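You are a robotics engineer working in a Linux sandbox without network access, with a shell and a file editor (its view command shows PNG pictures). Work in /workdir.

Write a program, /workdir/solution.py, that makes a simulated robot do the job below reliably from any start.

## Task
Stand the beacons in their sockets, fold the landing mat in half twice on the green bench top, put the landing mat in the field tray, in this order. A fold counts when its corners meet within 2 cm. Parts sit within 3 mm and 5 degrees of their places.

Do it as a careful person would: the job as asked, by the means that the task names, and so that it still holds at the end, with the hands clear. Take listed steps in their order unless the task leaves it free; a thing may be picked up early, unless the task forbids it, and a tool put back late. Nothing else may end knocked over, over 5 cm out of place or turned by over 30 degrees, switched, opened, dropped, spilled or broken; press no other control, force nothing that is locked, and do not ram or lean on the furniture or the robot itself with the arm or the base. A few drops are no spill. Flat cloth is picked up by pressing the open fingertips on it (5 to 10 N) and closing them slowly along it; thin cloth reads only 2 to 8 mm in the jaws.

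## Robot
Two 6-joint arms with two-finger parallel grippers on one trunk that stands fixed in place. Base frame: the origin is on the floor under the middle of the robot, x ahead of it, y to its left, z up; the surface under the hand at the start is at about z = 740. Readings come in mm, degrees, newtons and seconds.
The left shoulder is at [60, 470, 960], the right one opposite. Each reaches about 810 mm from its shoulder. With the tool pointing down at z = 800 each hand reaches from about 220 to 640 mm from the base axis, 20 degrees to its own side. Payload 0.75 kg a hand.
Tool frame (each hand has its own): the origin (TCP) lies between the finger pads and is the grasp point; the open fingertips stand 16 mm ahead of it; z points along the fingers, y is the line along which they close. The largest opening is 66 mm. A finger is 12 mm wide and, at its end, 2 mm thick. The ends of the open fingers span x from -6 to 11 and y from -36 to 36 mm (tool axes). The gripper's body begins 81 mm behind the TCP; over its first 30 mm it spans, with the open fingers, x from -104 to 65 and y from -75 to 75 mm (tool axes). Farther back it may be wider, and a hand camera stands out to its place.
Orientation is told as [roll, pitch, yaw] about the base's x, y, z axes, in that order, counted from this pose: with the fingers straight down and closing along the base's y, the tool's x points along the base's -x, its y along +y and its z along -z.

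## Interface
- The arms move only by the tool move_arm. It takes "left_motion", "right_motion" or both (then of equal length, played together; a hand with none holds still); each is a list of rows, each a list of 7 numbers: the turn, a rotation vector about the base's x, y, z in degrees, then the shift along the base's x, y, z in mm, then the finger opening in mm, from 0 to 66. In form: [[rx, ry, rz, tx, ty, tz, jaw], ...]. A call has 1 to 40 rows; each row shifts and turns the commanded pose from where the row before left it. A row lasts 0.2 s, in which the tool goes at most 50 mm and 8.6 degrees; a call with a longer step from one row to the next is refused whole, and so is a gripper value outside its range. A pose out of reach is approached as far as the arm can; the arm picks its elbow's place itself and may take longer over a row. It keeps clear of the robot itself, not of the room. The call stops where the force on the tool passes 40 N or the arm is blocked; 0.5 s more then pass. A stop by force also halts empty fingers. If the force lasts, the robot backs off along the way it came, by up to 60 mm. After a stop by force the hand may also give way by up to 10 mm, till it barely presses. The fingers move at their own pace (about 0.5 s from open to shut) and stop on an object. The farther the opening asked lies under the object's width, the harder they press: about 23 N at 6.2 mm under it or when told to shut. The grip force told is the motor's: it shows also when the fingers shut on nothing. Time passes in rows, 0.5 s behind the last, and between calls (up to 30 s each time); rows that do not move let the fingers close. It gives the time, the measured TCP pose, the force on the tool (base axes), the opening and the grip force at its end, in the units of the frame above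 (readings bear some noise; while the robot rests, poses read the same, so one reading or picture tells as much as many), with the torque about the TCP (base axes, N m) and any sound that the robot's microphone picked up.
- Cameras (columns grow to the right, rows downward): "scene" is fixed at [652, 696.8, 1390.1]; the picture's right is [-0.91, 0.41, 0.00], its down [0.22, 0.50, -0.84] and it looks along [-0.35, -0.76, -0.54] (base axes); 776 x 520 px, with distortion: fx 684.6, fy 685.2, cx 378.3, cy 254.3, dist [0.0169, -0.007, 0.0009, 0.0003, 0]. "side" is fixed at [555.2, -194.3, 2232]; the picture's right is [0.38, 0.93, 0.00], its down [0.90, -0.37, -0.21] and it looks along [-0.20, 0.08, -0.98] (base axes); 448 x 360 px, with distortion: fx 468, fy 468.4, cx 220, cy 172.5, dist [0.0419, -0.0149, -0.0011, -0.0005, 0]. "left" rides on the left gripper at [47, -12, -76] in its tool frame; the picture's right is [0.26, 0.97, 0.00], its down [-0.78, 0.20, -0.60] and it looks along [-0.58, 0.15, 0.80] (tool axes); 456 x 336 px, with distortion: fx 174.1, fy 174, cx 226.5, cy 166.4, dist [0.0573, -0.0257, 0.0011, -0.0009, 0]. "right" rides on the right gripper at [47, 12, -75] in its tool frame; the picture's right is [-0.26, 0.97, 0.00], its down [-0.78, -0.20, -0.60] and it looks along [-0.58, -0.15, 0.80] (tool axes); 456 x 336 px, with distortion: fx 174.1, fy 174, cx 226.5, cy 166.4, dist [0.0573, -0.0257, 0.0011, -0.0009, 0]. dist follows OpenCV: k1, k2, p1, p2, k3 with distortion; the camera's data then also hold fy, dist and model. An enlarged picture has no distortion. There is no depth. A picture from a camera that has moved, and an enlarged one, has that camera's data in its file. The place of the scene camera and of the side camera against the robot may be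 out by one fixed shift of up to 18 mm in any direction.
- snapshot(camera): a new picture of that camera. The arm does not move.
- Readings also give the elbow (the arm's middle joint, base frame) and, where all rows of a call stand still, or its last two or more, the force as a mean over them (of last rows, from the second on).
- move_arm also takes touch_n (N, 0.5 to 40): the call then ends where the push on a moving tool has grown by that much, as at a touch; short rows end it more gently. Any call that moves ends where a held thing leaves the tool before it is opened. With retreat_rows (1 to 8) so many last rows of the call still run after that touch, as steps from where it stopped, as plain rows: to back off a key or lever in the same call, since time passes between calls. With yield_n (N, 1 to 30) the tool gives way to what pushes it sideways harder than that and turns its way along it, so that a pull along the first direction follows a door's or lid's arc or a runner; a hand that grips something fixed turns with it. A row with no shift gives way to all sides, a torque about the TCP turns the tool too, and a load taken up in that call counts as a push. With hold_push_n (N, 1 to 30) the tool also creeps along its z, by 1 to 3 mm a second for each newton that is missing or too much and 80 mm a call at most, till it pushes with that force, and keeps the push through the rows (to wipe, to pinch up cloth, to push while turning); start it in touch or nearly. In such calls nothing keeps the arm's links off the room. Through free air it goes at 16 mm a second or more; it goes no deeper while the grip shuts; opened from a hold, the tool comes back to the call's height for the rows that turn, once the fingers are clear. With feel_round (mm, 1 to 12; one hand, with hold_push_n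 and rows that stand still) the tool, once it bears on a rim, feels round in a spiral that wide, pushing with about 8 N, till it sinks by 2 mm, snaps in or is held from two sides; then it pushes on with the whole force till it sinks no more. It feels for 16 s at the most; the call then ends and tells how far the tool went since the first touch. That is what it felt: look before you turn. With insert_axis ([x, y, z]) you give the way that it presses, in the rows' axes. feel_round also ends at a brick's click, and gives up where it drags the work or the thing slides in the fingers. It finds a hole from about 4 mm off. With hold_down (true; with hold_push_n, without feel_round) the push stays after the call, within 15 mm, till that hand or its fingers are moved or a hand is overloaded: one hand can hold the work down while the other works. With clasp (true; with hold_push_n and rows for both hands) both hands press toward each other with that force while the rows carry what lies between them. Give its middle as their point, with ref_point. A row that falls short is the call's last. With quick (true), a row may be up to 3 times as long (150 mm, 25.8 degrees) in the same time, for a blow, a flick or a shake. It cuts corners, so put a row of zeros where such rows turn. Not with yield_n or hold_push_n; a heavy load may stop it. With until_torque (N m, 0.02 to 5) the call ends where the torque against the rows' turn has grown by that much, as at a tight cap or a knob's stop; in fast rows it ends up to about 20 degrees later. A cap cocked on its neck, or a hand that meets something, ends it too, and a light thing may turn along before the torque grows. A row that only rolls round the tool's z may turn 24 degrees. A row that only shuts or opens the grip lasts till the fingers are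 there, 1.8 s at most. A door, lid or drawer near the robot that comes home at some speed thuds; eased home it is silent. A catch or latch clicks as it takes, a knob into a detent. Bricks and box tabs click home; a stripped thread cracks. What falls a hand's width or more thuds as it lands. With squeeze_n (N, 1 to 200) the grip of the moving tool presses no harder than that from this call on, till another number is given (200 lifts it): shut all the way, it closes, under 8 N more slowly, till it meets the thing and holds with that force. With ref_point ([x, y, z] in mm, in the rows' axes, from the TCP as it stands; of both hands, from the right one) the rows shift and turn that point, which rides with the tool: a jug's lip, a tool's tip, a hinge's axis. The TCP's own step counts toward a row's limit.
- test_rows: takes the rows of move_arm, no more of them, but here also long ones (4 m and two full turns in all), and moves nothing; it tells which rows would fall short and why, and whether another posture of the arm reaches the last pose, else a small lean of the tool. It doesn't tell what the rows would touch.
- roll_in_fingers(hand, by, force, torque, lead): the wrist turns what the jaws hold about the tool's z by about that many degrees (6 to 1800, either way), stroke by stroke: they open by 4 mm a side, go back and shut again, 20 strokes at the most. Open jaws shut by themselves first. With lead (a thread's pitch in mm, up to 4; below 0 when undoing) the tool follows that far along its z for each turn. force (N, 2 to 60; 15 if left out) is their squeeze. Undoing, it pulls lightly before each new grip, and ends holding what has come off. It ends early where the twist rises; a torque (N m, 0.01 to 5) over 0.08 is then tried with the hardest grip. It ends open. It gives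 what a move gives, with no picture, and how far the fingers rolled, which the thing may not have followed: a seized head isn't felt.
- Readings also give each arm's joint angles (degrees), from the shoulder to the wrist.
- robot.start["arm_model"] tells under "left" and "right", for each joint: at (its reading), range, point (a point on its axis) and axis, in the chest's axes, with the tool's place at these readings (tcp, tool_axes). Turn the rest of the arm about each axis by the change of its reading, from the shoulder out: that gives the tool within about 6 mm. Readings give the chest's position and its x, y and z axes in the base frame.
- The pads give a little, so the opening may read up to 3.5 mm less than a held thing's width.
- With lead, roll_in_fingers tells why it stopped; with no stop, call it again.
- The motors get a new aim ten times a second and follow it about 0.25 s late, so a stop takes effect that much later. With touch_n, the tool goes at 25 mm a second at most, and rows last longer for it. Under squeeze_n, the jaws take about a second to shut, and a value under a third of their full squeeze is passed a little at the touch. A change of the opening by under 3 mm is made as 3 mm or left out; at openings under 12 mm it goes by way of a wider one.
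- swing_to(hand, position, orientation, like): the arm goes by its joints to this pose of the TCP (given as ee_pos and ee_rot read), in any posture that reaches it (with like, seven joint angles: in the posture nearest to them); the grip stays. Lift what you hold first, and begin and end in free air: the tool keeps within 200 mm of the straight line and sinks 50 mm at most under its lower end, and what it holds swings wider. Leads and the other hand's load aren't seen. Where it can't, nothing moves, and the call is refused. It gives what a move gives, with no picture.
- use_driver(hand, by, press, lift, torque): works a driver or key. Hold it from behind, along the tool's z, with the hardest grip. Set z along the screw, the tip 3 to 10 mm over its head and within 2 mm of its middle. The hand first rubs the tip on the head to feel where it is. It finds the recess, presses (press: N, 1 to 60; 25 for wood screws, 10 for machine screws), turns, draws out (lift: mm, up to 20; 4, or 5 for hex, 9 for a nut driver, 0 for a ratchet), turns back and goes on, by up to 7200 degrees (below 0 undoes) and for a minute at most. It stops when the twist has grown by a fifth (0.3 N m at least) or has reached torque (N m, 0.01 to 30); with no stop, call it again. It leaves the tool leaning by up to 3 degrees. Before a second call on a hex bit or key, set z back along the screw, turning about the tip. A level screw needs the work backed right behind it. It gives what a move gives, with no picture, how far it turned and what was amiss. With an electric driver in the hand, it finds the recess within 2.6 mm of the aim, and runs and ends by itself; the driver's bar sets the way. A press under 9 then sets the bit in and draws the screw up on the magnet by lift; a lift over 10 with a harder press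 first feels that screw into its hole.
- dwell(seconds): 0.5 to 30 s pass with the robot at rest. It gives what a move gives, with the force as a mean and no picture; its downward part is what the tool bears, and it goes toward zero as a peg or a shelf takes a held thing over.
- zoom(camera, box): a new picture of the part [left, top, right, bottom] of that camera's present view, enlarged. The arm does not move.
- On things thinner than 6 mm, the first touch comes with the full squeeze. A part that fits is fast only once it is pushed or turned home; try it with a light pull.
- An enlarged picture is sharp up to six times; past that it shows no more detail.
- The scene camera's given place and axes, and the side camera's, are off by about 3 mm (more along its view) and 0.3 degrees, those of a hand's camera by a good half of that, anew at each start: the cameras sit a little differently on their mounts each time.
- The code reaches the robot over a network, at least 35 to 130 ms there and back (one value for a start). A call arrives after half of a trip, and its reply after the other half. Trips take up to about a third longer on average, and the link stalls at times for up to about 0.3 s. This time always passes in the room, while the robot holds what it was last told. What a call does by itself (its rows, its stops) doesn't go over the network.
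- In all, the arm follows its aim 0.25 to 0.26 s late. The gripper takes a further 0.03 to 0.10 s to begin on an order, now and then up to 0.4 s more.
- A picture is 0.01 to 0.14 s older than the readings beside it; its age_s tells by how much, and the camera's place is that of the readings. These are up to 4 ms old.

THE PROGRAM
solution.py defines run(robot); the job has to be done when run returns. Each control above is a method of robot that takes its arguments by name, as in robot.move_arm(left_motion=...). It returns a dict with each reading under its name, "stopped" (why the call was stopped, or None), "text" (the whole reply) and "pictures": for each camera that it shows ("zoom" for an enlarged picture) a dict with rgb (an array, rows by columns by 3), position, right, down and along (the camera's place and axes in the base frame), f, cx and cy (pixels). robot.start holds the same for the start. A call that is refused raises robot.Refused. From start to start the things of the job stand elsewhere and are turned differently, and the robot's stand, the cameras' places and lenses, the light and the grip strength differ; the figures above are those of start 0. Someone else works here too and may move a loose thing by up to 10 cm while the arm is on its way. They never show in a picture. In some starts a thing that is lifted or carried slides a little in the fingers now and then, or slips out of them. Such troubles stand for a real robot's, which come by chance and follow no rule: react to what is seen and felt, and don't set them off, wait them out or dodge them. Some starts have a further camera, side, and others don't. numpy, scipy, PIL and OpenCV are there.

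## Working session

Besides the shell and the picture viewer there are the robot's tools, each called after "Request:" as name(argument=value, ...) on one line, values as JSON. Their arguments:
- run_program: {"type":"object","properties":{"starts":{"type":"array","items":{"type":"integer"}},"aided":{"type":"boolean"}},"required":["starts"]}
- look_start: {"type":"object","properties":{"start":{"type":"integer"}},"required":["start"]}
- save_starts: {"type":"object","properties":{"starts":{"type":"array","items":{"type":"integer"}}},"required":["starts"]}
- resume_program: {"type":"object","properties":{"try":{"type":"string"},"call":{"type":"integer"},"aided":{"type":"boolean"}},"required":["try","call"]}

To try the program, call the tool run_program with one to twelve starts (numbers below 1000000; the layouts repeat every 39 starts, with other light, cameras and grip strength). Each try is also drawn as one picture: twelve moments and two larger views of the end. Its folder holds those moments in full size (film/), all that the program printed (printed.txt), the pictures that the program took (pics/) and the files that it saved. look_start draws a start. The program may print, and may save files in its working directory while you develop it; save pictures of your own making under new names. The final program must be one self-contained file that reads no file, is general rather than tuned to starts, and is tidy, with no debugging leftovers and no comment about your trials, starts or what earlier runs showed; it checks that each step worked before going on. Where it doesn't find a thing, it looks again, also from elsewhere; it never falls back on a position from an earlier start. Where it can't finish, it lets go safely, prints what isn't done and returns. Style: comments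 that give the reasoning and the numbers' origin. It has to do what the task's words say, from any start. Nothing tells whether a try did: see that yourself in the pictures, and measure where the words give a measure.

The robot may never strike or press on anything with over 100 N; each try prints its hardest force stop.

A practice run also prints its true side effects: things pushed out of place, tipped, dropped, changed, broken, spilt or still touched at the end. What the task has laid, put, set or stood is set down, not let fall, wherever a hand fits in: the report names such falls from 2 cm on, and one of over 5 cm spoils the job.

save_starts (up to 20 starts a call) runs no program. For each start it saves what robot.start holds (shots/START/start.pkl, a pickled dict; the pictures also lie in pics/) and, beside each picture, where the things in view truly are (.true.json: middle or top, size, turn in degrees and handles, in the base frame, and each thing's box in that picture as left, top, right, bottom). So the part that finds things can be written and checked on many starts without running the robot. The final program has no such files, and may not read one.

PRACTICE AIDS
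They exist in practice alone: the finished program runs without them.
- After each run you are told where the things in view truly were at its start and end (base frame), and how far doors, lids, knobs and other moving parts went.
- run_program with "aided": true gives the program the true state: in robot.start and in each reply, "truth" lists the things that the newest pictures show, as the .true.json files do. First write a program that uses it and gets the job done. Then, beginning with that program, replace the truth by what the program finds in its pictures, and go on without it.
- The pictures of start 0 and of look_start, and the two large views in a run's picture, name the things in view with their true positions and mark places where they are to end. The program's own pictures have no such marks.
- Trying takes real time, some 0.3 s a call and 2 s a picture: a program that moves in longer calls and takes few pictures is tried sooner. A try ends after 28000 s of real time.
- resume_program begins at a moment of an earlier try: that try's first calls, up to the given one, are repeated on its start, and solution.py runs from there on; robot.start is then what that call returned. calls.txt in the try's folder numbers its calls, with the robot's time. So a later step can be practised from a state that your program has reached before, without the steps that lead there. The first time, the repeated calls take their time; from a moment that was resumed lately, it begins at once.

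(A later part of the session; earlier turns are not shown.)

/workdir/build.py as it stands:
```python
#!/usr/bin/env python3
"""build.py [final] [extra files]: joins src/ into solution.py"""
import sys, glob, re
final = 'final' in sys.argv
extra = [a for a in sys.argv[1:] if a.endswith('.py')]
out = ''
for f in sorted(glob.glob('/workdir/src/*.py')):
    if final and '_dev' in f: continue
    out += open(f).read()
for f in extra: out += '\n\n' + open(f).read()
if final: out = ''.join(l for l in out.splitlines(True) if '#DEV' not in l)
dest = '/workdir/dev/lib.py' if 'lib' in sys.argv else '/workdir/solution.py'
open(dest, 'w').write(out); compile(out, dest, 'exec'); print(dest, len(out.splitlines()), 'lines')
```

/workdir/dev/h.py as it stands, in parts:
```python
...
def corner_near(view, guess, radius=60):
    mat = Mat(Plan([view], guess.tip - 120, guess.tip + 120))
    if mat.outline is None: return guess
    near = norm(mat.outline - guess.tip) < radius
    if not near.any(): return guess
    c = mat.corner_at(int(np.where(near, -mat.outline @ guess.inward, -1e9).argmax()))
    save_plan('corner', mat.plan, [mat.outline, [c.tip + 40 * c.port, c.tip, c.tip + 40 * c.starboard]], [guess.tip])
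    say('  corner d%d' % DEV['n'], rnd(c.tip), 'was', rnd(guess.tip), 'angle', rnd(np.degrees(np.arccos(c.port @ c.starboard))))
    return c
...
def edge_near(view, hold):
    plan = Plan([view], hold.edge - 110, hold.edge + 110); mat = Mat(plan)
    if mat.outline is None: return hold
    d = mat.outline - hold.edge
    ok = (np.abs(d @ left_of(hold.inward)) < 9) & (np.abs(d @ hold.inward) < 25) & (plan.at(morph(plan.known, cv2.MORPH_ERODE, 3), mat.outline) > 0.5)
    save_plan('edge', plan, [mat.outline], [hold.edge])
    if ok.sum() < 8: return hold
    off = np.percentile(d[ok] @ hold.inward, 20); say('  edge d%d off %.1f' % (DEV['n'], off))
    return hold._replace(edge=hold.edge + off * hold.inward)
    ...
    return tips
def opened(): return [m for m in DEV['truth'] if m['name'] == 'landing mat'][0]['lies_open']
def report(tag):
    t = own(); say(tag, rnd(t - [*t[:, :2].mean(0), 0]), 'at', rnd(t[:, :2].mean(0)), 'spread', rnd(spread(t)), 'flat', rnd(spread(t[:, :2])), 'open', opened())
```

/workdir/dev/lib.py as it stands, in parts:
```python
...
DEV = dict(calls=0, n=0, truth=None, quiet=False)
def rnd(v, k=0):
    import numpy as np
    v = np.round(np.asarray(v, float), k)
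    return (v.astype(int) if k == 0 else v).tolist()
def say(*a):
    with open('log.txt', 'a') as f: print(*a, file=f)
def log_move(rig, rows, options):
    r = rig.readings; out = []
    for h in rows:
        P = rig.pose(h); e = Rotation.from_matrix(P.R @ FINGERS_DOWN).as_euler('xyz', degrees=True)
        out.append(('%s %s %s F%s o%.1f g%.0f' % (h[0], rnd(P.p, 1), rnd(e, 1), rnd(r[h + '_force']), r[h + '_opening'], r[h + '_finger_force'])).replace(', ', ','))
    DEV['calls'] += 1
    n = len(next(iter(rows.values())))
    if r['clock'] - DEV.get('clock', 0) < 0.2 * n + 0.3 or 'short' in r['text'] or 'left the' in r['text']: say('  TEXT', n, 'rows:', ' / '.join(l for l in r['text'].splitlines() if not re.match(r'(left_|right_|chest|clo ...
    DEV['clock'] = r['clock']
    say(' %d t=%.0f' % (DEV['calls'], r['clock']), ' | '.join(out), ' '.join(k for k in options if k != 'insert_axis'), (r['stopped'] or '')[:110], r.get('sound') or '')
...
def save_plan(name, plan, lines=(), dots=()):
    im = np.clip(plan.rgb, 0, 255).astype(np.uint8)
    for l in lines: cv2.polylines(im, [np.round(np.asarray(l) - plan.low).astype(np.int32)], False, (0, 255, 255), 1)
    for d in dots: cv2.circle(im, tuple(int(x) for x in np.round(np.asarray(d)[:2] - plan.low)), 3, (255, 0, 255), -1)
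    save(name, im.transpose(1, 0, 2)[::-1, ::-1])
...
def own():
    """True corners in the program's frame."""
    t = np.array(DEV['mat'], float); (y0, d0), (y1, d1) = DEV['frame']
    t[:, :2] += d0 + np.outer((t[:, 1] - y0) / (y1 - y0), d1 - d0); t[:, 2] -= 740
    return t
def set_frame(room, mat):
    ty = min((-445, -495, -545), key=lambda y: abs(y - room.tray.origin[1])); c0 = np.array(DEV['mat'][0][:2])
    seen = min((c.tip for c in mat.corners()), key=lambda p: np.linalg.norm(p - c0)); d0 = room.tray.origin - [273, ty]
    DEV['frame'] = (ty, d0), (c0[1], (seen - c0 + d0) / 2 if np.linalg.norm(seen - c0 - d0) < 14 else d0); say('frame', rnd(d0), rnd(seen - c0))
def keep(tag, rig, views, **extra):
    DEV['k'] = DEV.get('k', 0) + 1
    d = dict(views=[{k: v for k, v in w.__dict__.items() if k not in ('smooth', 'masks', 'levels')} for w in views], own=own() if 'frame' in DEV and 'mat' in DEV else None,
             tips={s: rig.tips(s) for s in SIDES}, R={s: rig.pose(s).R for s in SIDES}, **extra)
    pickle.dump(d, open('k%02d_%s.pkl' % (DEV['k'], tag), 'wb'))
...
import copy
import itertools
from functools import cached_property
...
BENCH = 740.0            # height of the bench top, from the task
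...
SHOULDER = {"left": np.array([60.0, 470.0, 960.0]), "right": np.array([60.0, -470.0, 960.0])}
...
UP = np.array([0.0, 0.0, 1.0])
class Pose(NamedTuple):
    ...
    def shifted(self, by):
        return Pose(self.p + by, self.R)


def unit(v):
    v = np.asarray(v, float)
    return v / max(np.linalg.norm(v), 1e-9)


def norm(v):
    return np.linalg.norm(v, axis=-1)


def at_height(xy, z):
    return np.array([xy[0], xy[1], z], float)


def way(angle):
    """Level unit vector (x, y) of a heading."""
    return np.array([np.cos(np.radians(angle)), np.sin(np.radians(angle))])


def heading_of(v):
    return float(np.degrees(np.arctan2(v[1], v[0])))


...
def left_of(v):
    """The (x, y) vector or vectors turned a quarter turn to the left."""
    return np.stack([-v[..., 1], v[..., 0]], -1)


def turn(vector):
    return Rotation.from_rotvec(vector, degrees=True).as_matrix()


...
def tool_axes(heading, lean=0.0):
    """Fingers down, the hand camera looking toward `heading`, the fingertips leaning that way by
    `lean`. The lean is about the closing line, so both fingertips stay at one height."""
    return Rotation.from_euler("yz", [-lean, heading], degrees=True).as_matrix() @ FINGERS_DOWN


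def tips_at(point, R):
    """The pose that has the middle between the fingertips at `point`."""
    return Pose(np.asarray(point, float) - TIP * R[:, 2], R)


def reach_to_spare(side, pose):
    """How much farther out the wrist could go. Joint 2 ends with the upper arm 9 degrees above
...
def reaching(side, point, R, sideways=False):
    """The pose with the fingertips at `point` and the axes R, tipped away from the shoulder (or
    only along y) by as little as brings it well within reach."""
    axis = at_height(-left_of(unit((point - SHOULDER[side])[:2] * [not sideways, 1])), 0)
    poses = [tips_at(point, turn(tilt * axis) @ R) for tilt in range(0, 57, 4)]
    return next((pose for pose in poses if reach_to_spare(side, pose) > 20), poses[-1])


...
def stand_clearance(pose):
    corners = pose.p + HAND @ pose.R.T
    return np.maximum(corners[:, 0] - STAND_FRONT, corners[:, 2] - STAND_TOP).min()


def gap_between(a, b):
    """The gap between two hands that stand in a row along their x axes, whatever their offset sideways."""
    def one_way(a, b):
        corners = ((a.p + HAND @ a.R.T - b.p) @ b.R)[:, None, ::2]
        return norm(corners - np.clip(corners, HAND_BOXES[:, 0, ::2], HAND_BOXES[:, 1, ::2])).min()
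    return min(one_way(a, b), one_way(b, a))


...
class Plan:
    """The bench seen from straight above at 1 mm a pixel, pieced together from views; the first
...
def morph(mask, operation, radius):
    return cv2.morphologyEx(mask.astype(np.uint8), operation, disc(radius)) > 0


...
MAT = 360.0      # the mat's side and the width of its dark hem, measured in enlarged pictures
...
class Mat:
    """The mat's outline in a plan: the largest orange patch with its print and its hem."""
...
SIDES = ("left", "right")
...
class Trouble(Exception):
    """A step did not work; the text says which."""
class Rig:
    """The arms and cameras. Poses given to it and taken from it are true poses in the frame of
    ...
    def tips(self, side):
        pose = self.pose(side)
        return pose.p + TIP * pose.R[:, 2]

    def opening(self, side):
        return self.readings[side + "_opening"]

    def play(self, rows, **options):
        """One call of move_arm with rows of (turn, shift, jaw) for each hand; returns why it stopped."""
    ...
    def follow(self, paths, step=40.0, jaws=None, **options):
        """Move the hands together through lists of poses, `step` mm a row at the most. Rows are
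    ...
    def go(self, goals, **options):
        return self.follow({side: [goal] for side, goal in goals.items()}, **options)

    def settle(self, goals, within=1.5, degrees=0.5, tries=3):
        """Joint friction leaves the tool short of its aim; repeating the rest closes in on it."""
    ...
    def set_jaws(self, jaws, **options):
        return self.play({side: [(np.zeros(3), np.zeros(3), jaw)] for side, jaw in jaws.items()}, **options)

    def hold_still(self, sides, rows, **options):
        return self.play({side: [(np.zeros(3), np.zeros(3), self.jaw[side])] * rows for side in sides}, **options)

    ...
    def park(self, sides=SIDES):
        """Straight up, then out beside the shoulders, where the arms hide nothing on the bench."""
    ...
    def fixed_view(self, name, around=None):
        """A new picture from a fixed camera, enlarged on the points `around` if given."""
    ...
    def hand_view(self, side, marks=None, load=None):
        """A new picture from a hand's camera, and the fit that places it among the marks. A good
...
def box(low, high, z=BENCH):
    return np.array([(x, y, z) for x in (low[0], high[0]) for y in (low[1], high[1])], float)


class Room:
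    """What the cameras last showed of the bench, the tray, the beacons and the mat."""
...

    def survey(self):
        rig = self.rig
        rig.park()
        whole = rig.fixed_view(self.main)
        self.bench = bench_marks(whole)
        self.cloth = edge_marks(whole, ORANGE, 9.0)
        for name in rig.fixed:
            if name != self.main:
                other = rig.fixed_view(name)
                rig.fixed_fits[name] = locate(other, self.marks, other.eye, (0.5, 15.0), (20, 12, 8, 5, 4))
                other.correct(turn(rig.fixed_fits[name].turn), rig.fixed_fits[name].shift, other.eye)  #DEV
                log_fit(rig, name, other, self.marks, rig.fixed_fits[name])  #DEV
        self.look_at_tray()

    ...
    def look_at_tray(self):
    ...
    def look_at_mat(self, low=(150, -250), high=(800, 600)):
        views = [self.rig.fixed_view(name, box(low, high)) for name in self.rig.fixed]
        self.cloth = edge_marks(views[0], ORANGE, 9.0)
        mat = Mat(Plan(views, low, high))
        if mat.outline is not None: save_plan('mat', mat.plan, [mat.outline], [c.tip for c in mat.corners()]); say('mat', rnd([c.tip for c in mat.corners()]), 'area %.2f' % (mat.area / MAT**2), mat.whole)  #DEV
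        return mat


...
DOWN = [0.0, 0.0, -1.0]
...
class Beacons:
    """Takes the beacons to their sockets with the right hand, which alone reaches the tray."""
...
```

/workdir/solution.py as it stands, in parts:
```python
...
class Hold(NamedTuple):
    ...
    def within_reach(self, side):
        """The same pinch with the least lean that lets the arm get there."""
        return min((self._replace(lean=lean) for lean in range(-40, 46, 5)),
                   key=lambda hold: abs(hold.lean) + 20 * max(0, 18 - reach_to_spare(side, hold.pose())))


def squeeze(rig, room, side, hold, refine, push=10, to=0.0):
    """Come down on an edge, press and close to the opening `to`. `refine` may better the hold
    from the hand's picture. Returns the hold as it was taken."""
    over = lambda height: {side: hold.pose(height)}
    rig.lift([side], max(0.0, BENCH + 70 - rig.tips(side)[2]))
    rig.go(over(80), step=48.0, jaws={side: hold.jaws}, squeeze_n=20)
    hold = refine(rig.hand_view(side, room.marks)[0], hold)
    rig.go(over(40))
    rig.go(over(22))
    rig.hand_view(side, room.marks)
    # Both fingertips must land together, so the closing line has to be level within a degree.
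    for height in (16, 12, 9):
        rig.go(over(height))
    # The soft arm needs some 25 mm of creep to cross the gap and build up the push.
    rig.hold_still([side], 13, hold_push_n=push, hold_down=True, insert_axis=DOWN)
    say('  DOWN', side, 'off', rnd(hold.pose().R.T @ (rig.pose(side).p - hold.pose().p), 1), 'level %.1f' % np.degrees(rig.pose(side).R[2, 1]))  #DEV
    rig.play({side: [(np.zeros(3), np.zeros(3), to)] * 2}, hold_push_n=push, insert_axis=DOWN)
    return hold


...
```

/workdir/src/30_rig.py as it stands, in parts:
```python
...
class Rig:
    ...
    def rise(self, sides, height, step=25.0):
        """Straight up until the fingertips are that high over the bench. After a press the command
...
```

```bash
cd /workdir && for s in 4 5 10 13; do grep -B2 -A1 -m2 -E "l \[.*\| r \[.*hold_push" runs/018_start$s/log.txt | cut -c1-210; echo; done; grep -h "DOWN" runs/020_start*/log.txt | awk '{print $6}' | tr -d ']' | sort -n | tr '\n' ' '
```

```text
  fit d34 right [-0.5,0.2,-0.2] [1,0,1] sd[0.3,0.7,0.3,1,2,2] 87/157
 113 t=104 l [261.1,213.1,768.3] [0.1,0.3,-79.4] F[0,-2,4] o42.5 g0 | r [299.7,-89.3,768.1] [-0.1,0.5,105.7] F[2,0,3] o41.4 g0   
 114 t=107 l [261.8,211.2,760.0] [0.1,-0.3,-79.7] F[-2,-1,10] o42.1 g0 | r [299.2,-87.1,757.3] [-0.2,-0.1,105.7] F[-3,-4,14] o41.0 g0 hold_push_n hold_down  
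 115 t=110 l [263.1,211.8,760.0] [0.3,-0.3,-79.8] F[1,0,12] o1.8 g20 | r [302.1,-86.3,757.6] [-0.8,-0.5,106.0] F[0,-4,10] o1.8 g20 hold_push_n  
 116 t=111 l [257.6,216.9,780.2] [-0.7,1.5,-79.6] F[4,-4,-6] o1.8 g20 | r [296.0,-95.6,766.1] [1.6,1.6,105.8] F[2,4,-5] o1.8 g20   

 136 t=149 r [311.4,-81.2,766.6] [0.1,0.3,98.5] F[-2,-3,2] o41.8 g0   
 137 t=150 r [312.0,-83.3,766.6] [0.5,0.5,98.6] F[-6,-7,2] o41.8 g0   
 138 t=152 l [305.4,225.0,760.2] [0.5,-0.2,-85.7] F[0,-1,11] o41.8 g0 | r [314.6,-80.0,758.2] [-0.1,-0.5,98.7] F[-5,-8,13] o41.4 g0 hold_push_n hold_down  
 139 t=155 l [306.9,225.7,760.4] [0.7,-0.3,-85.5] F[2,0,11] o1.7 g20 | r [317.7,-78.8,758.7] [-0.3,-0.7,98.8] F[-3,-6,12] o1.4 g20 hold_push_n  
 140 t=156 l [300.2,232.3,780.9] [-0.8,1.7,-85.4] F[6,-4,-4] o1.7 g20 | r [312.7,-86.3,767.6] [1.5,1.2,98.6] F[5,8,-5] o1.4 g20   

 149 t=143 l [358.2,314.4,767.4] [-0.5,0.0,-102.8] F[-5,3,2] o43.5 g0 | r [282.2,9.9,765.7] [-0.0,-0.2,83.1] F[2,5,2] o42.3 g0   
 150 t=144 l [360.1,314.0,767.3] [0.1,0.0,-102.8] F[1,-1,0] o43.5 g0 | r [281.4,8.3,764.7] [0.1,0.2,83.2] F[3,6,-2] o42.3 g0   
 151 t=146 l [361.5,313.1,761.1] [0.5,-0.1,-102.9] F[-2,1,8] o40.8 g0 | r [283.5,12.1,755.9] [-0.4,-1.0,83.2] F[-3,-7,13] o42.2 g0 hold_push_n hold_down  
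 152 t=149 l [363.0,312.1,760.9] [1.0,-0.3,-103.0] F[-1,1,14] o0.0 g26 | r [287.0,12.0,756.1] [-0.6,-1.1,83.2] F[0,-3,13] o1.5 g20 hold_push_n  
  TEXT 3 rows: left joints allow a turn about the tool's z of: [100.0, -250.0] / right joints allow a turn about the tool's z of: [190.0, -150.0] / stopped in row 3 (left hand): the held thing left the tool; th


-37.5 -28.4 -14.0 -13.6 -13.2 -13.2 -12.4 -10.5 -9.3 -9.3 -9.0 -8.1 -7.8 -7.5 -7.4 -7.3 -6.9 -6.8 -6.7 -6.7 -6.6 -6.5 -6.5 -6.4 -5.5 -5.3 -4.9 -4.7 -4.6 -4.4 -4.2 -4.1 -4.0 -3.7 -3.6 -3.6 -3.4 -3.4 -3.1 -3.0 -2.9 -2.7 -2.2 -2.1 -1.6 -1.4 -1.3 -1.1 -1.0 -0.8 -0.5 -0.5 0.1 0.2 0.2 0.7 1.1 1.1 1.4 1.7 2.9 3.2 3.2 3.3 3.4 6.0 
```

```bash
cd /workdir && sed -i 's/^import itertools$/import itertools\nimport re/' src/10_geometry.py && cat > src/50_pinch.py <<'EOF'


# ---------------------------------------------------------------- taking hold of cloth

PINCH_JAWS = 46.0      # narrower pinches only push the cloth together; wider ones crease more of it
OUTSIDE = 4.0          # the outer finger stands on the bench, this far off the edge
INSET = 13.0           # from a corner along its edge: the whole 12 mm finger stays on the cloth
CLOTH = 0.3            # held cloth reads 0.6 mm or more, empty jaws read 0
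PUSH = 8.0             # the task's 5 to 10 N
INNER_BEARS = 0.17     # N m: the push on a fingertip 23 mm off the middle gives 0.2 and more


class Hold(NamedTuple):
    """A pinch across an edge of the cloth, `inset` from a corner's tip (0: no corner is near).
    The hand looks along the edge, and comes down with its outer finger lower by `tilt`."""
    tip: np.ndarray
    along: np.ndarray
    inward: np.ndarray
    inset: float = INSET
    lean: float = 0.0
    jaws: float = PINCH_JAWS
    tilt: float = 3.5

    @property
    def edge(self):
        return self.tip + self.inset * self.along

    @property
    def axis(self):
        """Turning about this lowers the inner finger."""
        return at_height(left_of(self.inward), 0)

    def pose(self, height=0.0, more_tilt=0.0):
        middle = self.edge + (self.jaws / 2 - OUTSIDE) * self.inward
        R = turn(-(self.tilt + more_tilt) * self.axis) @ tool_axes(heading_of(self.along), self.lean)
        return tips_at(at_height(middle, BENCH + height), R)

    def within_reach(self, side):
        """The same pinch with the least lean that lets the arm get there."""
        return min((self._replace(lean=lean) for lean in range(-40, 46, 5)),
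                   key=lambda hold: abs(hold.lean) + 20 * max(0, 18 - reach_to_spare(side, hold.pose())))


def corner_near(view, guess, outward, radius):
    """The point of the mat's outline near `guess` that lies farthest `outward`; None if the
    picture doesn't show one with bench round it."""
    plan = Plan([view], guess - radius - 70, guess + radius + 70)
    outline = Mat(plan).outline
    if outline is None or not (norm(outline - guess) < radius).any():
        return None
    near = outline[norm(outline - guess) < radius]
    tip = near[(near @ outward).argmax()].astype(float)
    save_plan('corner', plan, [outline], [guess, tip]); say('  corner d%d' % DEV['n'], rnd(tip), 'was', rnd(guess))  #DEV
    seen = plan.at(morph(plan.known, cv2.MORPH_ERODE, 3), [tip])[0] > 0.5
    return tip if seen and norm(tip - guess) < radius - 3 else None


def edge_near(view, hold):
    """The hold, shifted so that its outer finger just misses the outermost layer."""
    plan = Plan([view], hold.edge - 110, hold.edge + 110)
    outline = Mat(plan).outline
    if outline is None:
        return hold
    save_plan('edge', plan, [outline], [hold.edge])  #DEV
    across, along = (outline - hold.edge) @ hold.inward, (outline - hold.edge) @ hold.along
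    near = (np.abs(along) < 9) & (np.abs(across) < 25) & (plan.at(morph(plan.known, cv2.MORPH_ERODE, 3), outline) > 0.5)
    if near.sum() < 8:
        return hold
    say('  edge d%d off %.1f' % (DEV['n'], np.percentile(across[near], 20)))  #DEV
    return hold._replace(tip=hold.tip + np.percentile(across[near], 20) * hold.inward)


class Pincher:
    """Pinches edges of the mat with one hand or with both at once."""

    def __init__(self, rig, room):
        self.rig, self.room = rig, room

    def take(self, holds):
        """Pinch and ease off the bench. Returns the holds, with the insets as they came out."""
        rig, taken = self.rig, {}
        for _ in range(3):
            wanted = self.come_down({side: hold for side, hold in holds.items() if side not in taken})
            self.level(wanted)
            rig.play({side: [(np.zeros(3), np.zeros(3), 0.0)] * 2 for side in wanted}, hold_push_n=PUSH, insert_axis=DOWN)
            self.room.forget_mat()
            insets = {side: (rig.tips(side)[:2] - hold.tip) @ hold.along for side, hold in wanted.items()}
            weak = [side for side in wanted if rig.readings[side + "_finger_force"] < 12]
            if weak:      # the gripper stopped at the first touch
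                rig.play({side: [(np.zeros(3), np.zeros(3), jaw) for jaw in (3.5, 0.0)] for side in weak})
            rig.rise(wanted, 20, 12.0)
            say('PINCH', [(s, rig.opening(s), rig.readings[s + '_finger_force'], rnd(insets[s]), rnd(rig.tips(s))) for s in wanted])  #DEV
            taken.update({side: hold._replace(inset=insets[side]) for side, hold in wanted.items()
                          if rig.opening(side) > CLOTH})
            if len(taken) == len(holds):
                return taken
            holds = {**holds, **wanted}
        raise Trouble("the mat could not be pinched")

    def come_down(self, holds):
        """Close in on the edges by the hands' own pictures. The hands only sink and untilt, since
        the joints' friction shifts a hand whenever it reverses."""
        rig, room = self.rig, self.room
        rig.rise(holds, 70)
        rig.go({side: hold.pose(80, 2) for side, hold in holds.items()}, step=48.0,
               jaws={side: hold.jaws for side, hold in holds.items()}, squeeze_n=20)
        for side, hold in holds.items():
            view = rig.hand_view(side, room.marks)[0]
            tip = corner_near(view, hold.tip, -np.sign(hold.inset) * hold.along - hold.inward, 60) if hold.inset else None
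            holds[side] = edge_near(view, hold) if tip is None else hold._replace(tip=tip)
        rig.go({side: hold.pose(45, 2) for side, hold in holds.items()})
        holds = {side: edge_near(rig.hand_view(side, room.marks)[0], hold) for side, hold in holds.items()}
        for height, tilt in ((28, 1.5), (20, 1.0), (15, 0.5), (12, 0.0)):
            rig.go({side: hold.pose(height, tilt) for side, hold in holds.items()})
        return holds

    def press(self, sides, push=PUSH):
        """The soft arm needs some 25 mm of creep to cross the gap and build up the push."""
        rig = self.rig
        for _ in range(3):
            if not rig.hold_still(sides, 13, hold_push_n=push, hold_down=True, insert_axis=DOWN):
                break

    def level(self, holds):
        """A pinch needs both fingertips down, which takes the closing line level within a degree;
        the readings don't tell it that well. So each hand lands on its outer finger and rolls
        until the torque shows that the inner one bears."""
        rig = self.rig
        self.press(holds)
        rolls, rolled = dict.fromkeys(holds, 0.7), dict.fromkeys(holds, 0)
        for _ in range(18):
            rig.play({side: [(rolls[side] * hold.axis, np.zeros(3), hold.jaws)] + [(np.zeros(3), np.zeros(3), hold.jaws)] * 2
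                      for side, hold in holds.items()}, hold_push_n=PUSH, hold_down=True, insert_axis=DOWN)
            for side, hold in holds.items():
                bears = np.array(rig.readings[side + "_torque"]) @ hold.axis < -INNER_BEARS
                DEV.setdefault('T' + side, []).append((rnd(np.degrees(np.arcsin(rig.pose(side).R[:, 2] @ at_height(hold.inward, 0))), 1), rnd(100 * np.array(rig.readings[side + "_torque"]) @ hold.axis)))  #DEV
                if rolls[side] < 0:
                    rolls[side] = 0.7
                elif rolls[side] and bears:      # at the very first step it may have borne all along
                    rolls[side] = 0.0 if rolled[side] else -3.5
                rolled[side] += 1
            if not any(rolls.values()):
                break
        for side in holds:      # the touch also tells the hand's true height
            say('  LEVEL', side, 'z', rnd(rig.tips(side)[2] - BENCH, 1), 'off', rnd((rig.tips(side)[:2] - holds[side].edge) @ holds[side].inward - holds[side].jaws / 2 + OUTSIDE, 1), DEV.pop('T' + side))  #DEV
            rig.error[side] = rig.error[side].shifted((BENCH - rig.tips(side)[2]) * UP)
EOF
cat > src/60_fold.py <<'EOF'


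# ---------------------------------------------------------------- steps 2 and 3: the mat

OUTWARD = {"left": 1, "right": -1}
MIDLINE = 100.0        # y of the first fold: both hands can then reach the strip's right end
PLEAT = PINCH_JAWS - 2 * OUTSIDE       # the length of cloth that a pinch takes up


class Folding:
    """Spreads the mat, folds it twice and takes it to the tray. The mat lies rumpled, with a
    corner turned over, so it is first hung up by its near edge and laid down flat."""

    def __init__(self, rig, room):
        self.rig, self.room = rig, room
        self.pincher = Pincher(rig, room)

    def look(self, *region):
        self.rig.park()
        mat = self.room.look_at_mat(*region)
        if mat.outline is None:
            raise Trouble("the mat was not found")
        return mat

    def move(self, poses, **options):
        """Carry the mat through a list of poses of both hands."""
        rig = self.rig
        rig.follow({side: [pose[side] for pose in poses] for side in poses[0]}, **options)
        if any(rig.opening(side) < CLOTH for side in poses[0]):
            raise Trouble("the mat slipped out of the fingers")

    # ---- spreading

    @staticmethod
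    def near_holds(mat):
        corners = sorted(sorted(mat.corners(), key=lambda c: c.tip[0])[:2], key=lambda c: -c.tip[1])
        return {side: Hold(c.tip, way(heading_of(c.inward) - 45 * OUTWARD[side]),
                           way(heading_of(c.inward) + 45 * OUTWARD[side])).within_reach(side)
                for side, c in zip(SIDES, corners)}

    def draw_clear(self, mat, holds, lack):
        """Draw the mat away from the robot's stand by a fingertip on its far side; pushing it
        would crease it."""
        rig = self.rig
        far = sorted(sorted(mat.corners(), key=lambda c: c.tip[0])[2:], key=lambda c: -c.tip[1])
        point = far[0].tip + 85 * unit(far[1].tip - far[0].tip) + 26 * unit(holds["left"].tip - far[0].tip)
        pull = unit(sum(max(lack[side], 0) * unit(point - holds[side].tip) for side in SIDES))
        pull = at_height(pull * (max(lack.values()) + 22) / pull[0], 0)
        point = at_height(point, BENCH + 1)
        pose = tips_at(point, reaching("left", point + pull, tool_axes(heading_of(point - SHOULDER["left"]))).R)
        rig.go({"left": pose.shifted(100 * UP)}, step=48.0, jaws={"left": 14})
        rig.hand_view("left", self.room.marks)
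        for height in (45, 16):
            rig.go({"left": pose.shifted(height * UP)})
        rig.hold_still(["left"], 10, hold_push_n=4, insert_axis=DOWN)
        rig.go({"left": rig.pose("left").shifted(pull)}, step=10.0, hold_push_n=4, insert_axis=DOWN)
        rig.rise(["left"], 80, 30.0)
        say('PREDRAG', rnd(list(lack.values())), rnd(point), rnd(pull))  #DEV

    def take_near_edge(self):
        for _ in range(4):
            mat = self.look()
            holds = self.near_holds(mat)
            lack = {side: 9 - stand_clearance(hold.pose()) for side, hold in holds.items()}
            if max(lack.values()) < 0:
                return self.pincher.take(holds)
            self.draw_clear(mat, holds, lack)
        raise Trouble("the mat lies too close to the robot")

    def spread(self, span):
        """Hang the mat up, far out, and draw it toward the robot so that it lands edge first."""
        def both(x, height, slack=0.0, aside=0.0):
            return {side: reaching(side, np.array([x, MIDLINE + aside + out * (span - slack) / 2, BENCH + height]),
                                   tool_axes(-90 * out)) for side, out in OUTWARD.items()}

        self.move([{side: self.rig.pose(side).shifted([30, 0, 130]) for side in SIDES}], step=30.0)
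        self.move([both(420, 300, 20), both(500, 375, 10), both(640, 365)], step=30.0)
        self.rig.hold_still(SIDES, 5)
        dev_state(self.rig, 'HANG')  #DEV
        lay = DEV['lay']
        xs = np.linspace(640, 300, 9)[1:]; hs = np.interp(xs, [300, 520, 640], [150, 285, 365])
        self.move([both(x, h, 0, 16 * (-1)**j * (lay == 'wiggle') * (j > 1)) for j, (x, h) in enumerate(zip(xs, hs))] + [both(240, 145)],
                  step=48.0 if lay == 'fast' else 25.0)
        dev_state(self.rig, 'LAID', (350, -160), (560, 340))  #DEV

    # ---- folding

    def fold_over(self, targets, insets, span, radius, axes, release):
        """Lay the held corners on `targets`, along an arc about the crease that is to form."""
        rig = self.rig

        def directions():
            along = unit(targets["left"] - targets["right"])
            return along, left_of(along) * np.sign(left_of(along) @ (targets["left"] - rig.tips("left")[:2]))

        ahead_sign = np.sign(left_of(directions()[0]) @ directions()[1])

        def over(back, height, tilt=0.0):
            along = unit(targets["left"] - targets["right"])
            ahead = ahead_sign * left_of(along)
            extra = max(0.0, norm(targets["left"] - targets["right"]) - sum(insets.values()) - span) / 2
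            return {side: reaching(side, at_height(targets[side] - out * (insets[side] + extra) * along - (back + release['flop']) * ahead, BENCH + height),
                                   turn(-tilt * at_height(left_of(ahead), 0)) @ axes(side, along), release['sideways'] and side == 'right')
                    for side, out in OUTWARD.items()}

        def arc(angle, tilt=0.0):
            return over(radius + 10 - (radius - 4) * np.cos(np.radians(angle)) - 14 * (1 - angle / 90), (radius - 4) * np.sin(np.radians(angle)), tilt)

        for angles, reach in (((100, 80), 80), ((50,), 45)):
            self.move([arc(angle) for angle in angles], step=25.0)
            along = unit(targets["left"] - targets["right"])
            for side, out in OUTWARD.items():
                view = rig.hand_view(side)[0]
                tip = corner_near(view, targets[side], out * along + ahead_sign * left_of(along), reach)
                targets[side] = targets[side] if tip is None else tip
                say('AIM', side, tip is not None, rnd(targets[side]), 'nearest true', rnd(min(own()[:, :2] - targets[side], key=norm)))  #DEV
        tilt = release.get('tilt', 0)
        self.move([arc(28, tilt / 2), over(5, 32, tilt)], step=18.0)
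        self.move([over(0, release['h'] + 8, tilt)])
        rig.settle(over(0, release['h'], tilt), within=2.5, degrees=2, tries=2)
        self.move([{side: rig.pose(side) for side in SIDES}])
        ahead = at_height(ahead_sign * left_of(unit(targets["left"] - targets["right"])), 0)
        DEV['tips'] = {s: rig.tips(s) for s in SIDES}; dev_state(rig, 'BEFORE', hands=SIDES); say('  aim', rnd(list(targets.values())), 'insets', rnd(list(insets.values())))  #DEV
        kind = release['kind']
        if kind == 'axis':
            rig.set_jaws(dict.fromkeys(SIDES, 12))
            rig.go({side: rig.pose(side).shifted(-55 * rig.pose(side).R[:, 2]) for side in SIDES}, step=12.0)
        elif kind in ('fore', 'back'):
            rig.set_jaws(dict.fromkeys(SIDES, 10))
            rig.go({side: rig.pose(side).shifted((36 if kind == 'fore' else -36) * ahead) for side in SIDES}, step=9.0)
        elif kind == 'wide':
            rig.play({side: [(np.zeros(3), 9 * ahead, jaw) for jaw in (20, 40, 60)] + [(np.zeros(3), 9 * ahead, 60)] * 6 for side in SIDES})
        say('  swept to', rnd([rig.tips(s) - DEV['tips'][s] for s in SIDES]))  #DEV
        rig.rise(SIDES, 90, 20.0)

    def fold_once(self):
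        holds = self.take_near_edge()
        insets = {side: hold.inset for side, hold in holds.items()}
        span = MAT - sum(insets.values()) - 3
        self.spread(span)
        targets = {side: np.array([480.0, MIDLINE + 168 * out]) for side, out in OUTWARD.items()}
        self.fold_over(targets, {side: inset + 3 for side, inset in insets.items()}, span, (MAT - PLEAT) / 2 - 10,
                       lambda side, along: tool_axes(heading_of(-OUTWARD[side] * along)), DEV['r1'])

    def end_holds(self, strip):
        """The strip's right end is only 160 mm wide. The right hand stands upright on the two
        corners; the left leans in from the robot's side, as far as it takes to clear the right."""
        corners = sorted((c.tip for c in strip.corners()), key=lambda p: p[1])
        (crease, stack), ends = sorted(corners[:2], key=lambda p: p[0]), sorted(corners[2:], key=lambda p: p[0])
        inward = unit(sum(ends) - crease - stack)
        for lean in range(14, 46, 2):
            holds = {"left": Hold(crease, -left_of(inward), inward, INSET + 1, lean, tilt=5.0),
                     "right": Hold(stack, -left_of(inward), inward, -22.0, -max(0, lean - 28) / 2, 50.0, 6.0)}
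            if (gap_between(holds["left"].pose(), holds["right"].pose()) > 24
                    and reach_to_spare("left", holds["left"].pose()) > 15):
                break
        say('F2 holds', rnd([h.edge for h in holds.values()]), lean, 'gap', rnd(gap_between(holds["left"].pose(), holds["right"].pose())), 'spare', rnd([reach_to_spare(s, holds[s].pose()) for s in SIDES]), 'stand', rnd(stand_clearance(holds['left'].pose())))  #DEV
        return holds, norm(ends[1] - ends[0]), norm(sum(ends) - crease - stack) / 2

    def fold_again(self, strip):
        rig = self.rig
        holds, width, length = self.end_holds(strip)
        rig.go({side: hold.pose(130).shifted([0, 110 * OUTWARD[side], 0]) for side, hold in holds.items()}, step=48.0)
        holds = self.pincher.take(holds)
        DEV['tips'] = {s: rig.tips(s) for s in SIDES}; dev_state(rig, 'HELD2', (400, -130), (520, -10), hands=['right'])  #DEV
        span, x = norm(holds["left"].edge - holds["right"].edge), max(rig.tips("left")[0], 300.0)

        def axes(side, along):
            return tool_axes(heading_of(-along), holds[side].lean)

        def both(y, height):
            return {side: reaching(side, np.array([x + (side == "right") * span, y, BENCH + height]), axes(side, way(180)))
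                    for side in SIDES}

        self.move([both(rig.tips("left")[1] - 10, 70), both(-165, 180)], step=20.0)
        dev_state(rig, 'DRAGGED')  #DEV
        far = np.array([x + span + 22, -165 + np.sqrt((length - PLEAT)**2 - 180**2) + 10])
        self.fold_over({"left": far - [width, 0], "right": far}, {side: abs(hold.inset) for side, hold in holds.items()},
                       span, (length - PLEAT) / 2 - 6, axes, DEV['r2'])

    def flatten(self, point):
        """Press the pleat that the last pinch left."""
        rig = self.rig
        side = min(SIDES, key=lambda side: norm(point - SHOULDER[side][:2]))
        pose = reaching(side, at_height(point, BENCH), tool_axes(-90 * OUTWARD[side]))
        rig.go({side: pose.shifted(90 * UP)}, step=48.0, jaws={side: 14})
        rig.hand_view(side, self.room.marks)
        for height in (50, 35):
            rig.go({side: pose.shifted(height * UP)})
        rig.hold_still([side], 18, hold_push_n=PUSH, insert_axis=DOWN)
        rig.rise([side], 80, 20.0)

    # ---- into the tray

    def stow(self, packet):
        """Taken by its last crease, the packet trails with its layers in place."""
        rig, room = self.rig, self.room
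        corners = sorted((c.tip for c in packet.corners()), key=lambda p: p[1])
        near, far = sorted(corners[:2], key=lambda p: p[0])
        along = way(np.clip(heading_of(far - near), -15, 15))
        depth = (np.mean(corners[2:], 0) - (near + far) / 2) @ left_of(along)
        room.look_at_tray()
        self.pincher.take({"right": Hold((near + far) / 2, along, left_of(along), 0.0, tilt=6.0)})
        tray = room.tray

        def at(left, height):
            return {"right": tips_at(at_height(tray.middle + left * left_of(tray.ahead), BENCH + height), tool_axes(heading_of(tray.ahead)))}

        end = -(depth - PLEAT) / 2 - 12
        rig.rise(["right"], 62)
        self.move([at(215, 62), at(150, 62), at(0, 62), at(end + 15, 38)], step=15.0)
        rig.settle(at(end, 16), within=3, degrees=2)
        say('CARRIED', rig.opening('right'))  #DEV
        rig.set_jaws({"right": 20})
        rig.rise(["right"], 90, 20.0)
EOF
python3 - <<'EOF'
s=open('/workdir/src/35_room.py').read()
if 'forget_mat' not in s:
    s=s.replace('''    def survey(self):''','''    def forget_mat(self):
        """Once the mat has been touched, its old edges would mislead the hands' cameras."""
        self.cloth = self.cloth[:0]

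    def survey(self):''')
    open('/workdir/src/35_room.py','w').write(s)
s=open('/workdir/src/05_dev.py').read()
if 'dev_state' not in s:
    s+='''def opened(): return [m for m in DEV['truth'] if m['name'] == 'landing mat'][0]['lies_open']
def dev_state(rig, tag, low=None, high=None, hands=()):
    views = [rig.fixed_view(n, box(low, high)) for n in rig.fixed] if low is not None else []
    views += [rig.hand_view(s)[0] for s in hands]
    if not views: views = [rig.fixed_view(next(iter(rig.fixed)))]
    keep(tag, rig, views); t = own()
    say(tag, rnd(t), 'tips', rnd([rig.tips(s) - [0, 0, 740] for s in SIDES]), 'far %d' % norm(t[2] - t[3]), 'open', opened())
def report(tag):
    t = own(); say(tag, rnd(t - [*t[:, :2].mean(0), 0]), 'at', rnd(t[:, :2].mean(0)), 'spread', rnd(spread(t)), 'flat', rnd(spread(t[:, :2])), 'open', opened())
LAY = {0: [235, 317], 1: [301, 219], 2: [263, 219], 3: [249, 216], 4: [242, 228], 5: [283, 242], 6: [208, 274], 7: [300, 297], 8: [257, 231], 9: [269, 239], 10: [345, 335], 11: [281, 293], 12: [201, 255], 13: [211, 231], 14: [307, 235], 15: [272, 247], 16: [251, 296], 17: [324, 262], 18: [315, 384], 19: [282, 221], 20: [311, 267], 21: [257, 369], 22: [222, 349], 23: [212, 223], 24: [341, 282], 25: [266, 253], 26: [334, 302], 27: [250, 227], 28: [202, 240], 29: [334, 375], 30: [252, 274], 31: [259, 214], 32: [218, 221], 33: [268, 329], 34: [344, 340], 35: [261, 271], 36: [222, 293], 37: [350, 337], 38: [238, 198]}
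def which(robot):
    t = robot.start['truth']; t = t['things'] if isinstance(t, dict) else t
    c = np.array([m for m in t if m['name'] == 'landing mat'][0]['own_corners'])[0, :2]
    return min(LAY, key=lambda k: norm(c - LAY[k]))
'''
    open('/workdir/src/05_dev.py','w').write(s)
EOF
cat > dev/e16.py <<'EOF'
STARTS = [1, 2, 3, 6, 7, 8, 11, 14, 16, 19, 24, 33]
def run(robot):
    try: job(robot)
    except Trouble as t: say('GAVE UP', t); print('GAVE UP', t)
def job(robot):
    n = STARTS.index(which(robot)); DEV['quiet'] = True
    DEV['lay'] = ('slow', 'fast', 'wiggle')[n % 3]
    DEV['r1'] = dict((dict(kind='axis', tilt=35, h=7, flop=-3), dict(kind='fore', h=10, flop=8), dict(kind='back', h=10, flop=-6), dict(kind='wide', h=8, flop=20))[n % 4], sideways=False)
    DEV['r2'] = dict((dict(kind='axis', h=10, flop=-10), dict(kind='fore', h=13, flop=8), dict(kind='back', h=13, flop=-12))[n // 4], sideways=True)
    say('VAR', DEV['lay'], DEV['r1']['kind'], DEV['r2']['kind'])
    rig = Rig(robot); room = Room(rig); room.survey(); set_frame(room, room.look_at_mat())
    Beacons(rig, room).run(); say('BEACONS done', rig.readings['clock'])
    f = Folding(rig, room)
    f.fold_once(); tips = np.array([DEV['tips'][s] for s in SIDES]) - [0, 0, 740]
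    strip = f.look((200, -200), (600, 360)); t = own()
    for k in (0, 1): dev_state(rig, 'F1c', t[k, :2] - 50, t[k, :2] + 50)
    say('FOLD1 err', rnd(t[0] - t[3]), rnd(t[1] - t[2]), 'rel tips', rnd(t[:2] - tips), 'open', opened())
    f.fold_again(strip); tips = DEV['tips']['right'] - [0, 0, 740]
    packet = f.look((220, -220), (560, 180)); t = own(); c = t[:, :2].mean(0); dev_state(rig, 'F2', c - [170, 170], c + 40)
    say('F2 rel tips', rnd(t[1:3] - tips)); report('FOLD2')
    if spread(t) > 80: raise Trouble('fold 2')
    f.flatten(tips[:2] + [15, {'axis': -8, 'fore': 6, 'back': -10}[DEV['r2']['kind']]])
    packet = f.look((220, -220), (560, 180)); dev_state(rig, 'pressed', c - [170, 170], c + 40); report('PRESSED')
    f.stow(packet); rig.park(); dev_state(rig, 'end', room.tray.middle - 140, room.tray.middle + 140); report('END'); say('tray', rnd(room.tray.middle))
EOF
./build.py lib && python3 - <<'EOF'
exec(open('/workdir/dev/lib.py').read())
def tilt(p): return np.degrees(np.arccos(-p.R[2,2]))
for y,h in ((-165,150),(-165,180),(-165,200),(-120,140),(-60,140),(0,110),(50,10),(70,10)):
    l=reaching('left',np.array([335.,y,740+h]),tool_axes(0,30)); r=reaching('right',np.array([459.,y,740+h]),tool_axes(0,0),True)
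    print(y,h,'left',rnd(tilt(l)),rnd(reach_to_spare('left',l)),'right',rnd(tilt(r)),rnd(reach_to_spare('right',r)),'gap',rnd(gap_between(l,r)), rnd(stand_clearance(l)))
for x,h in ((640,365),(520,285),(300,150),(240,145),(480,8)):
    print(x,h,[(rnd(tilt(p)),rnd(reach_to_spare(s,p))) for s,o in OUTWARD.items() for p in [reaching(s,np.array([x,100+o*165.,740+h]),tool_axes(-90*o))]])
EOF
```

```text
/workdir/dev/lib.py 1602 lines
-165 150 left 48 26 right 0 83 gap 41 64
-165 180 left 48 21 right 0 74 gap 41 71
-165 200 left 51 29 right 0 67 gap 45 86
-120 140 left 37 22 right 0 58 gap 32 64
-60 140 left 30 40 right 4 28 gap 24 67
0 110 left 30 101 right 16 25 gap 18 67
50 10 left 30 134 right 32 23 gap 16 47
70 10 left 30 151 right 40 20 gap 16 47
640 365 [(36, 22), (56, 14)]
520 285 [(0, 29), (28, 34)]
300 150 [(0, 258), (0, 113)]
240 145 [(0, 299), (0, 141)]
480 8 [(0, 129), (4, 30)]
```

```bash
cd /workdir && python3 - <<'EOF'
s=open('src/60_fold.py').read()
a=s.index("        def directions():"); b=s.index("        for angles, reach in")
s=s[:a]+'''        def over(back, height, tilt=0.0):
            along = unit(targets["left"] - targets["right"])
            ahead = -left_of(along)
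            extra = max(0.0, norm(targets["left"] - targets["right"]) - sum(insets.values()) - span) / 2
            return {side: reaching(side, at_height(targets[side] - out * (insets[side] + extra) * along - (back + release['flop']) * ahead, BENCH + height),
                                   turn(-tilt * at_height(along, 0)) @ axes(side, along), release['sideways'] and side == 'right')
                    for side, out in OUTWARD.items()}

        def arc(angle, tilt=0.0):
            forward, height = (radius - 14) * way(angle)
            return over(radius - forward - release['flop'], height, tilt)

'''+s[b:]
s=s.replace("out * along + ahead_sign * left_of(along)","out * along - left_of(along)")
s=s.replace("ahead = at_height(ahead_sign * left_of(","ahead = at_height(-left_of(")
s=s.replace("        self.move([{side: rig.pose(side) for side in SIDES}])\n","        self.check(SIDES)\n")
s=s.replace('''        rig = self.rig
        rig.follow({side: [pose[side] for pose in poses] for side in poses[0]}, **options)
        if any(rig.opening(side) < CLOTH for side in poses[0]):
''','''        self.rig.follow({side: [pose[side] for pose in poses] for side in poses[0]}, **options)
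        self.check(poses[0])

    def check(self, sides):
        if any(self.rig.opening(side) < CLOTH for side in sides):
''')
s=s.replace("(MAT - PLEAT) / 2 - 10,","(MAT - PLEAT) / 2,").replace("(length - PLEAT) / 2 - 6,","(length - PLEAT) / 2 + 3,")
s=s.replace("640","625")
open('src/60_fold.py','w').write(s)
EOF
./build.py dev/e16.py && python3 -m pyflakes solution.py 2>/dev/null | head
```

```text
/workdir/solution.py 1625 lines
```

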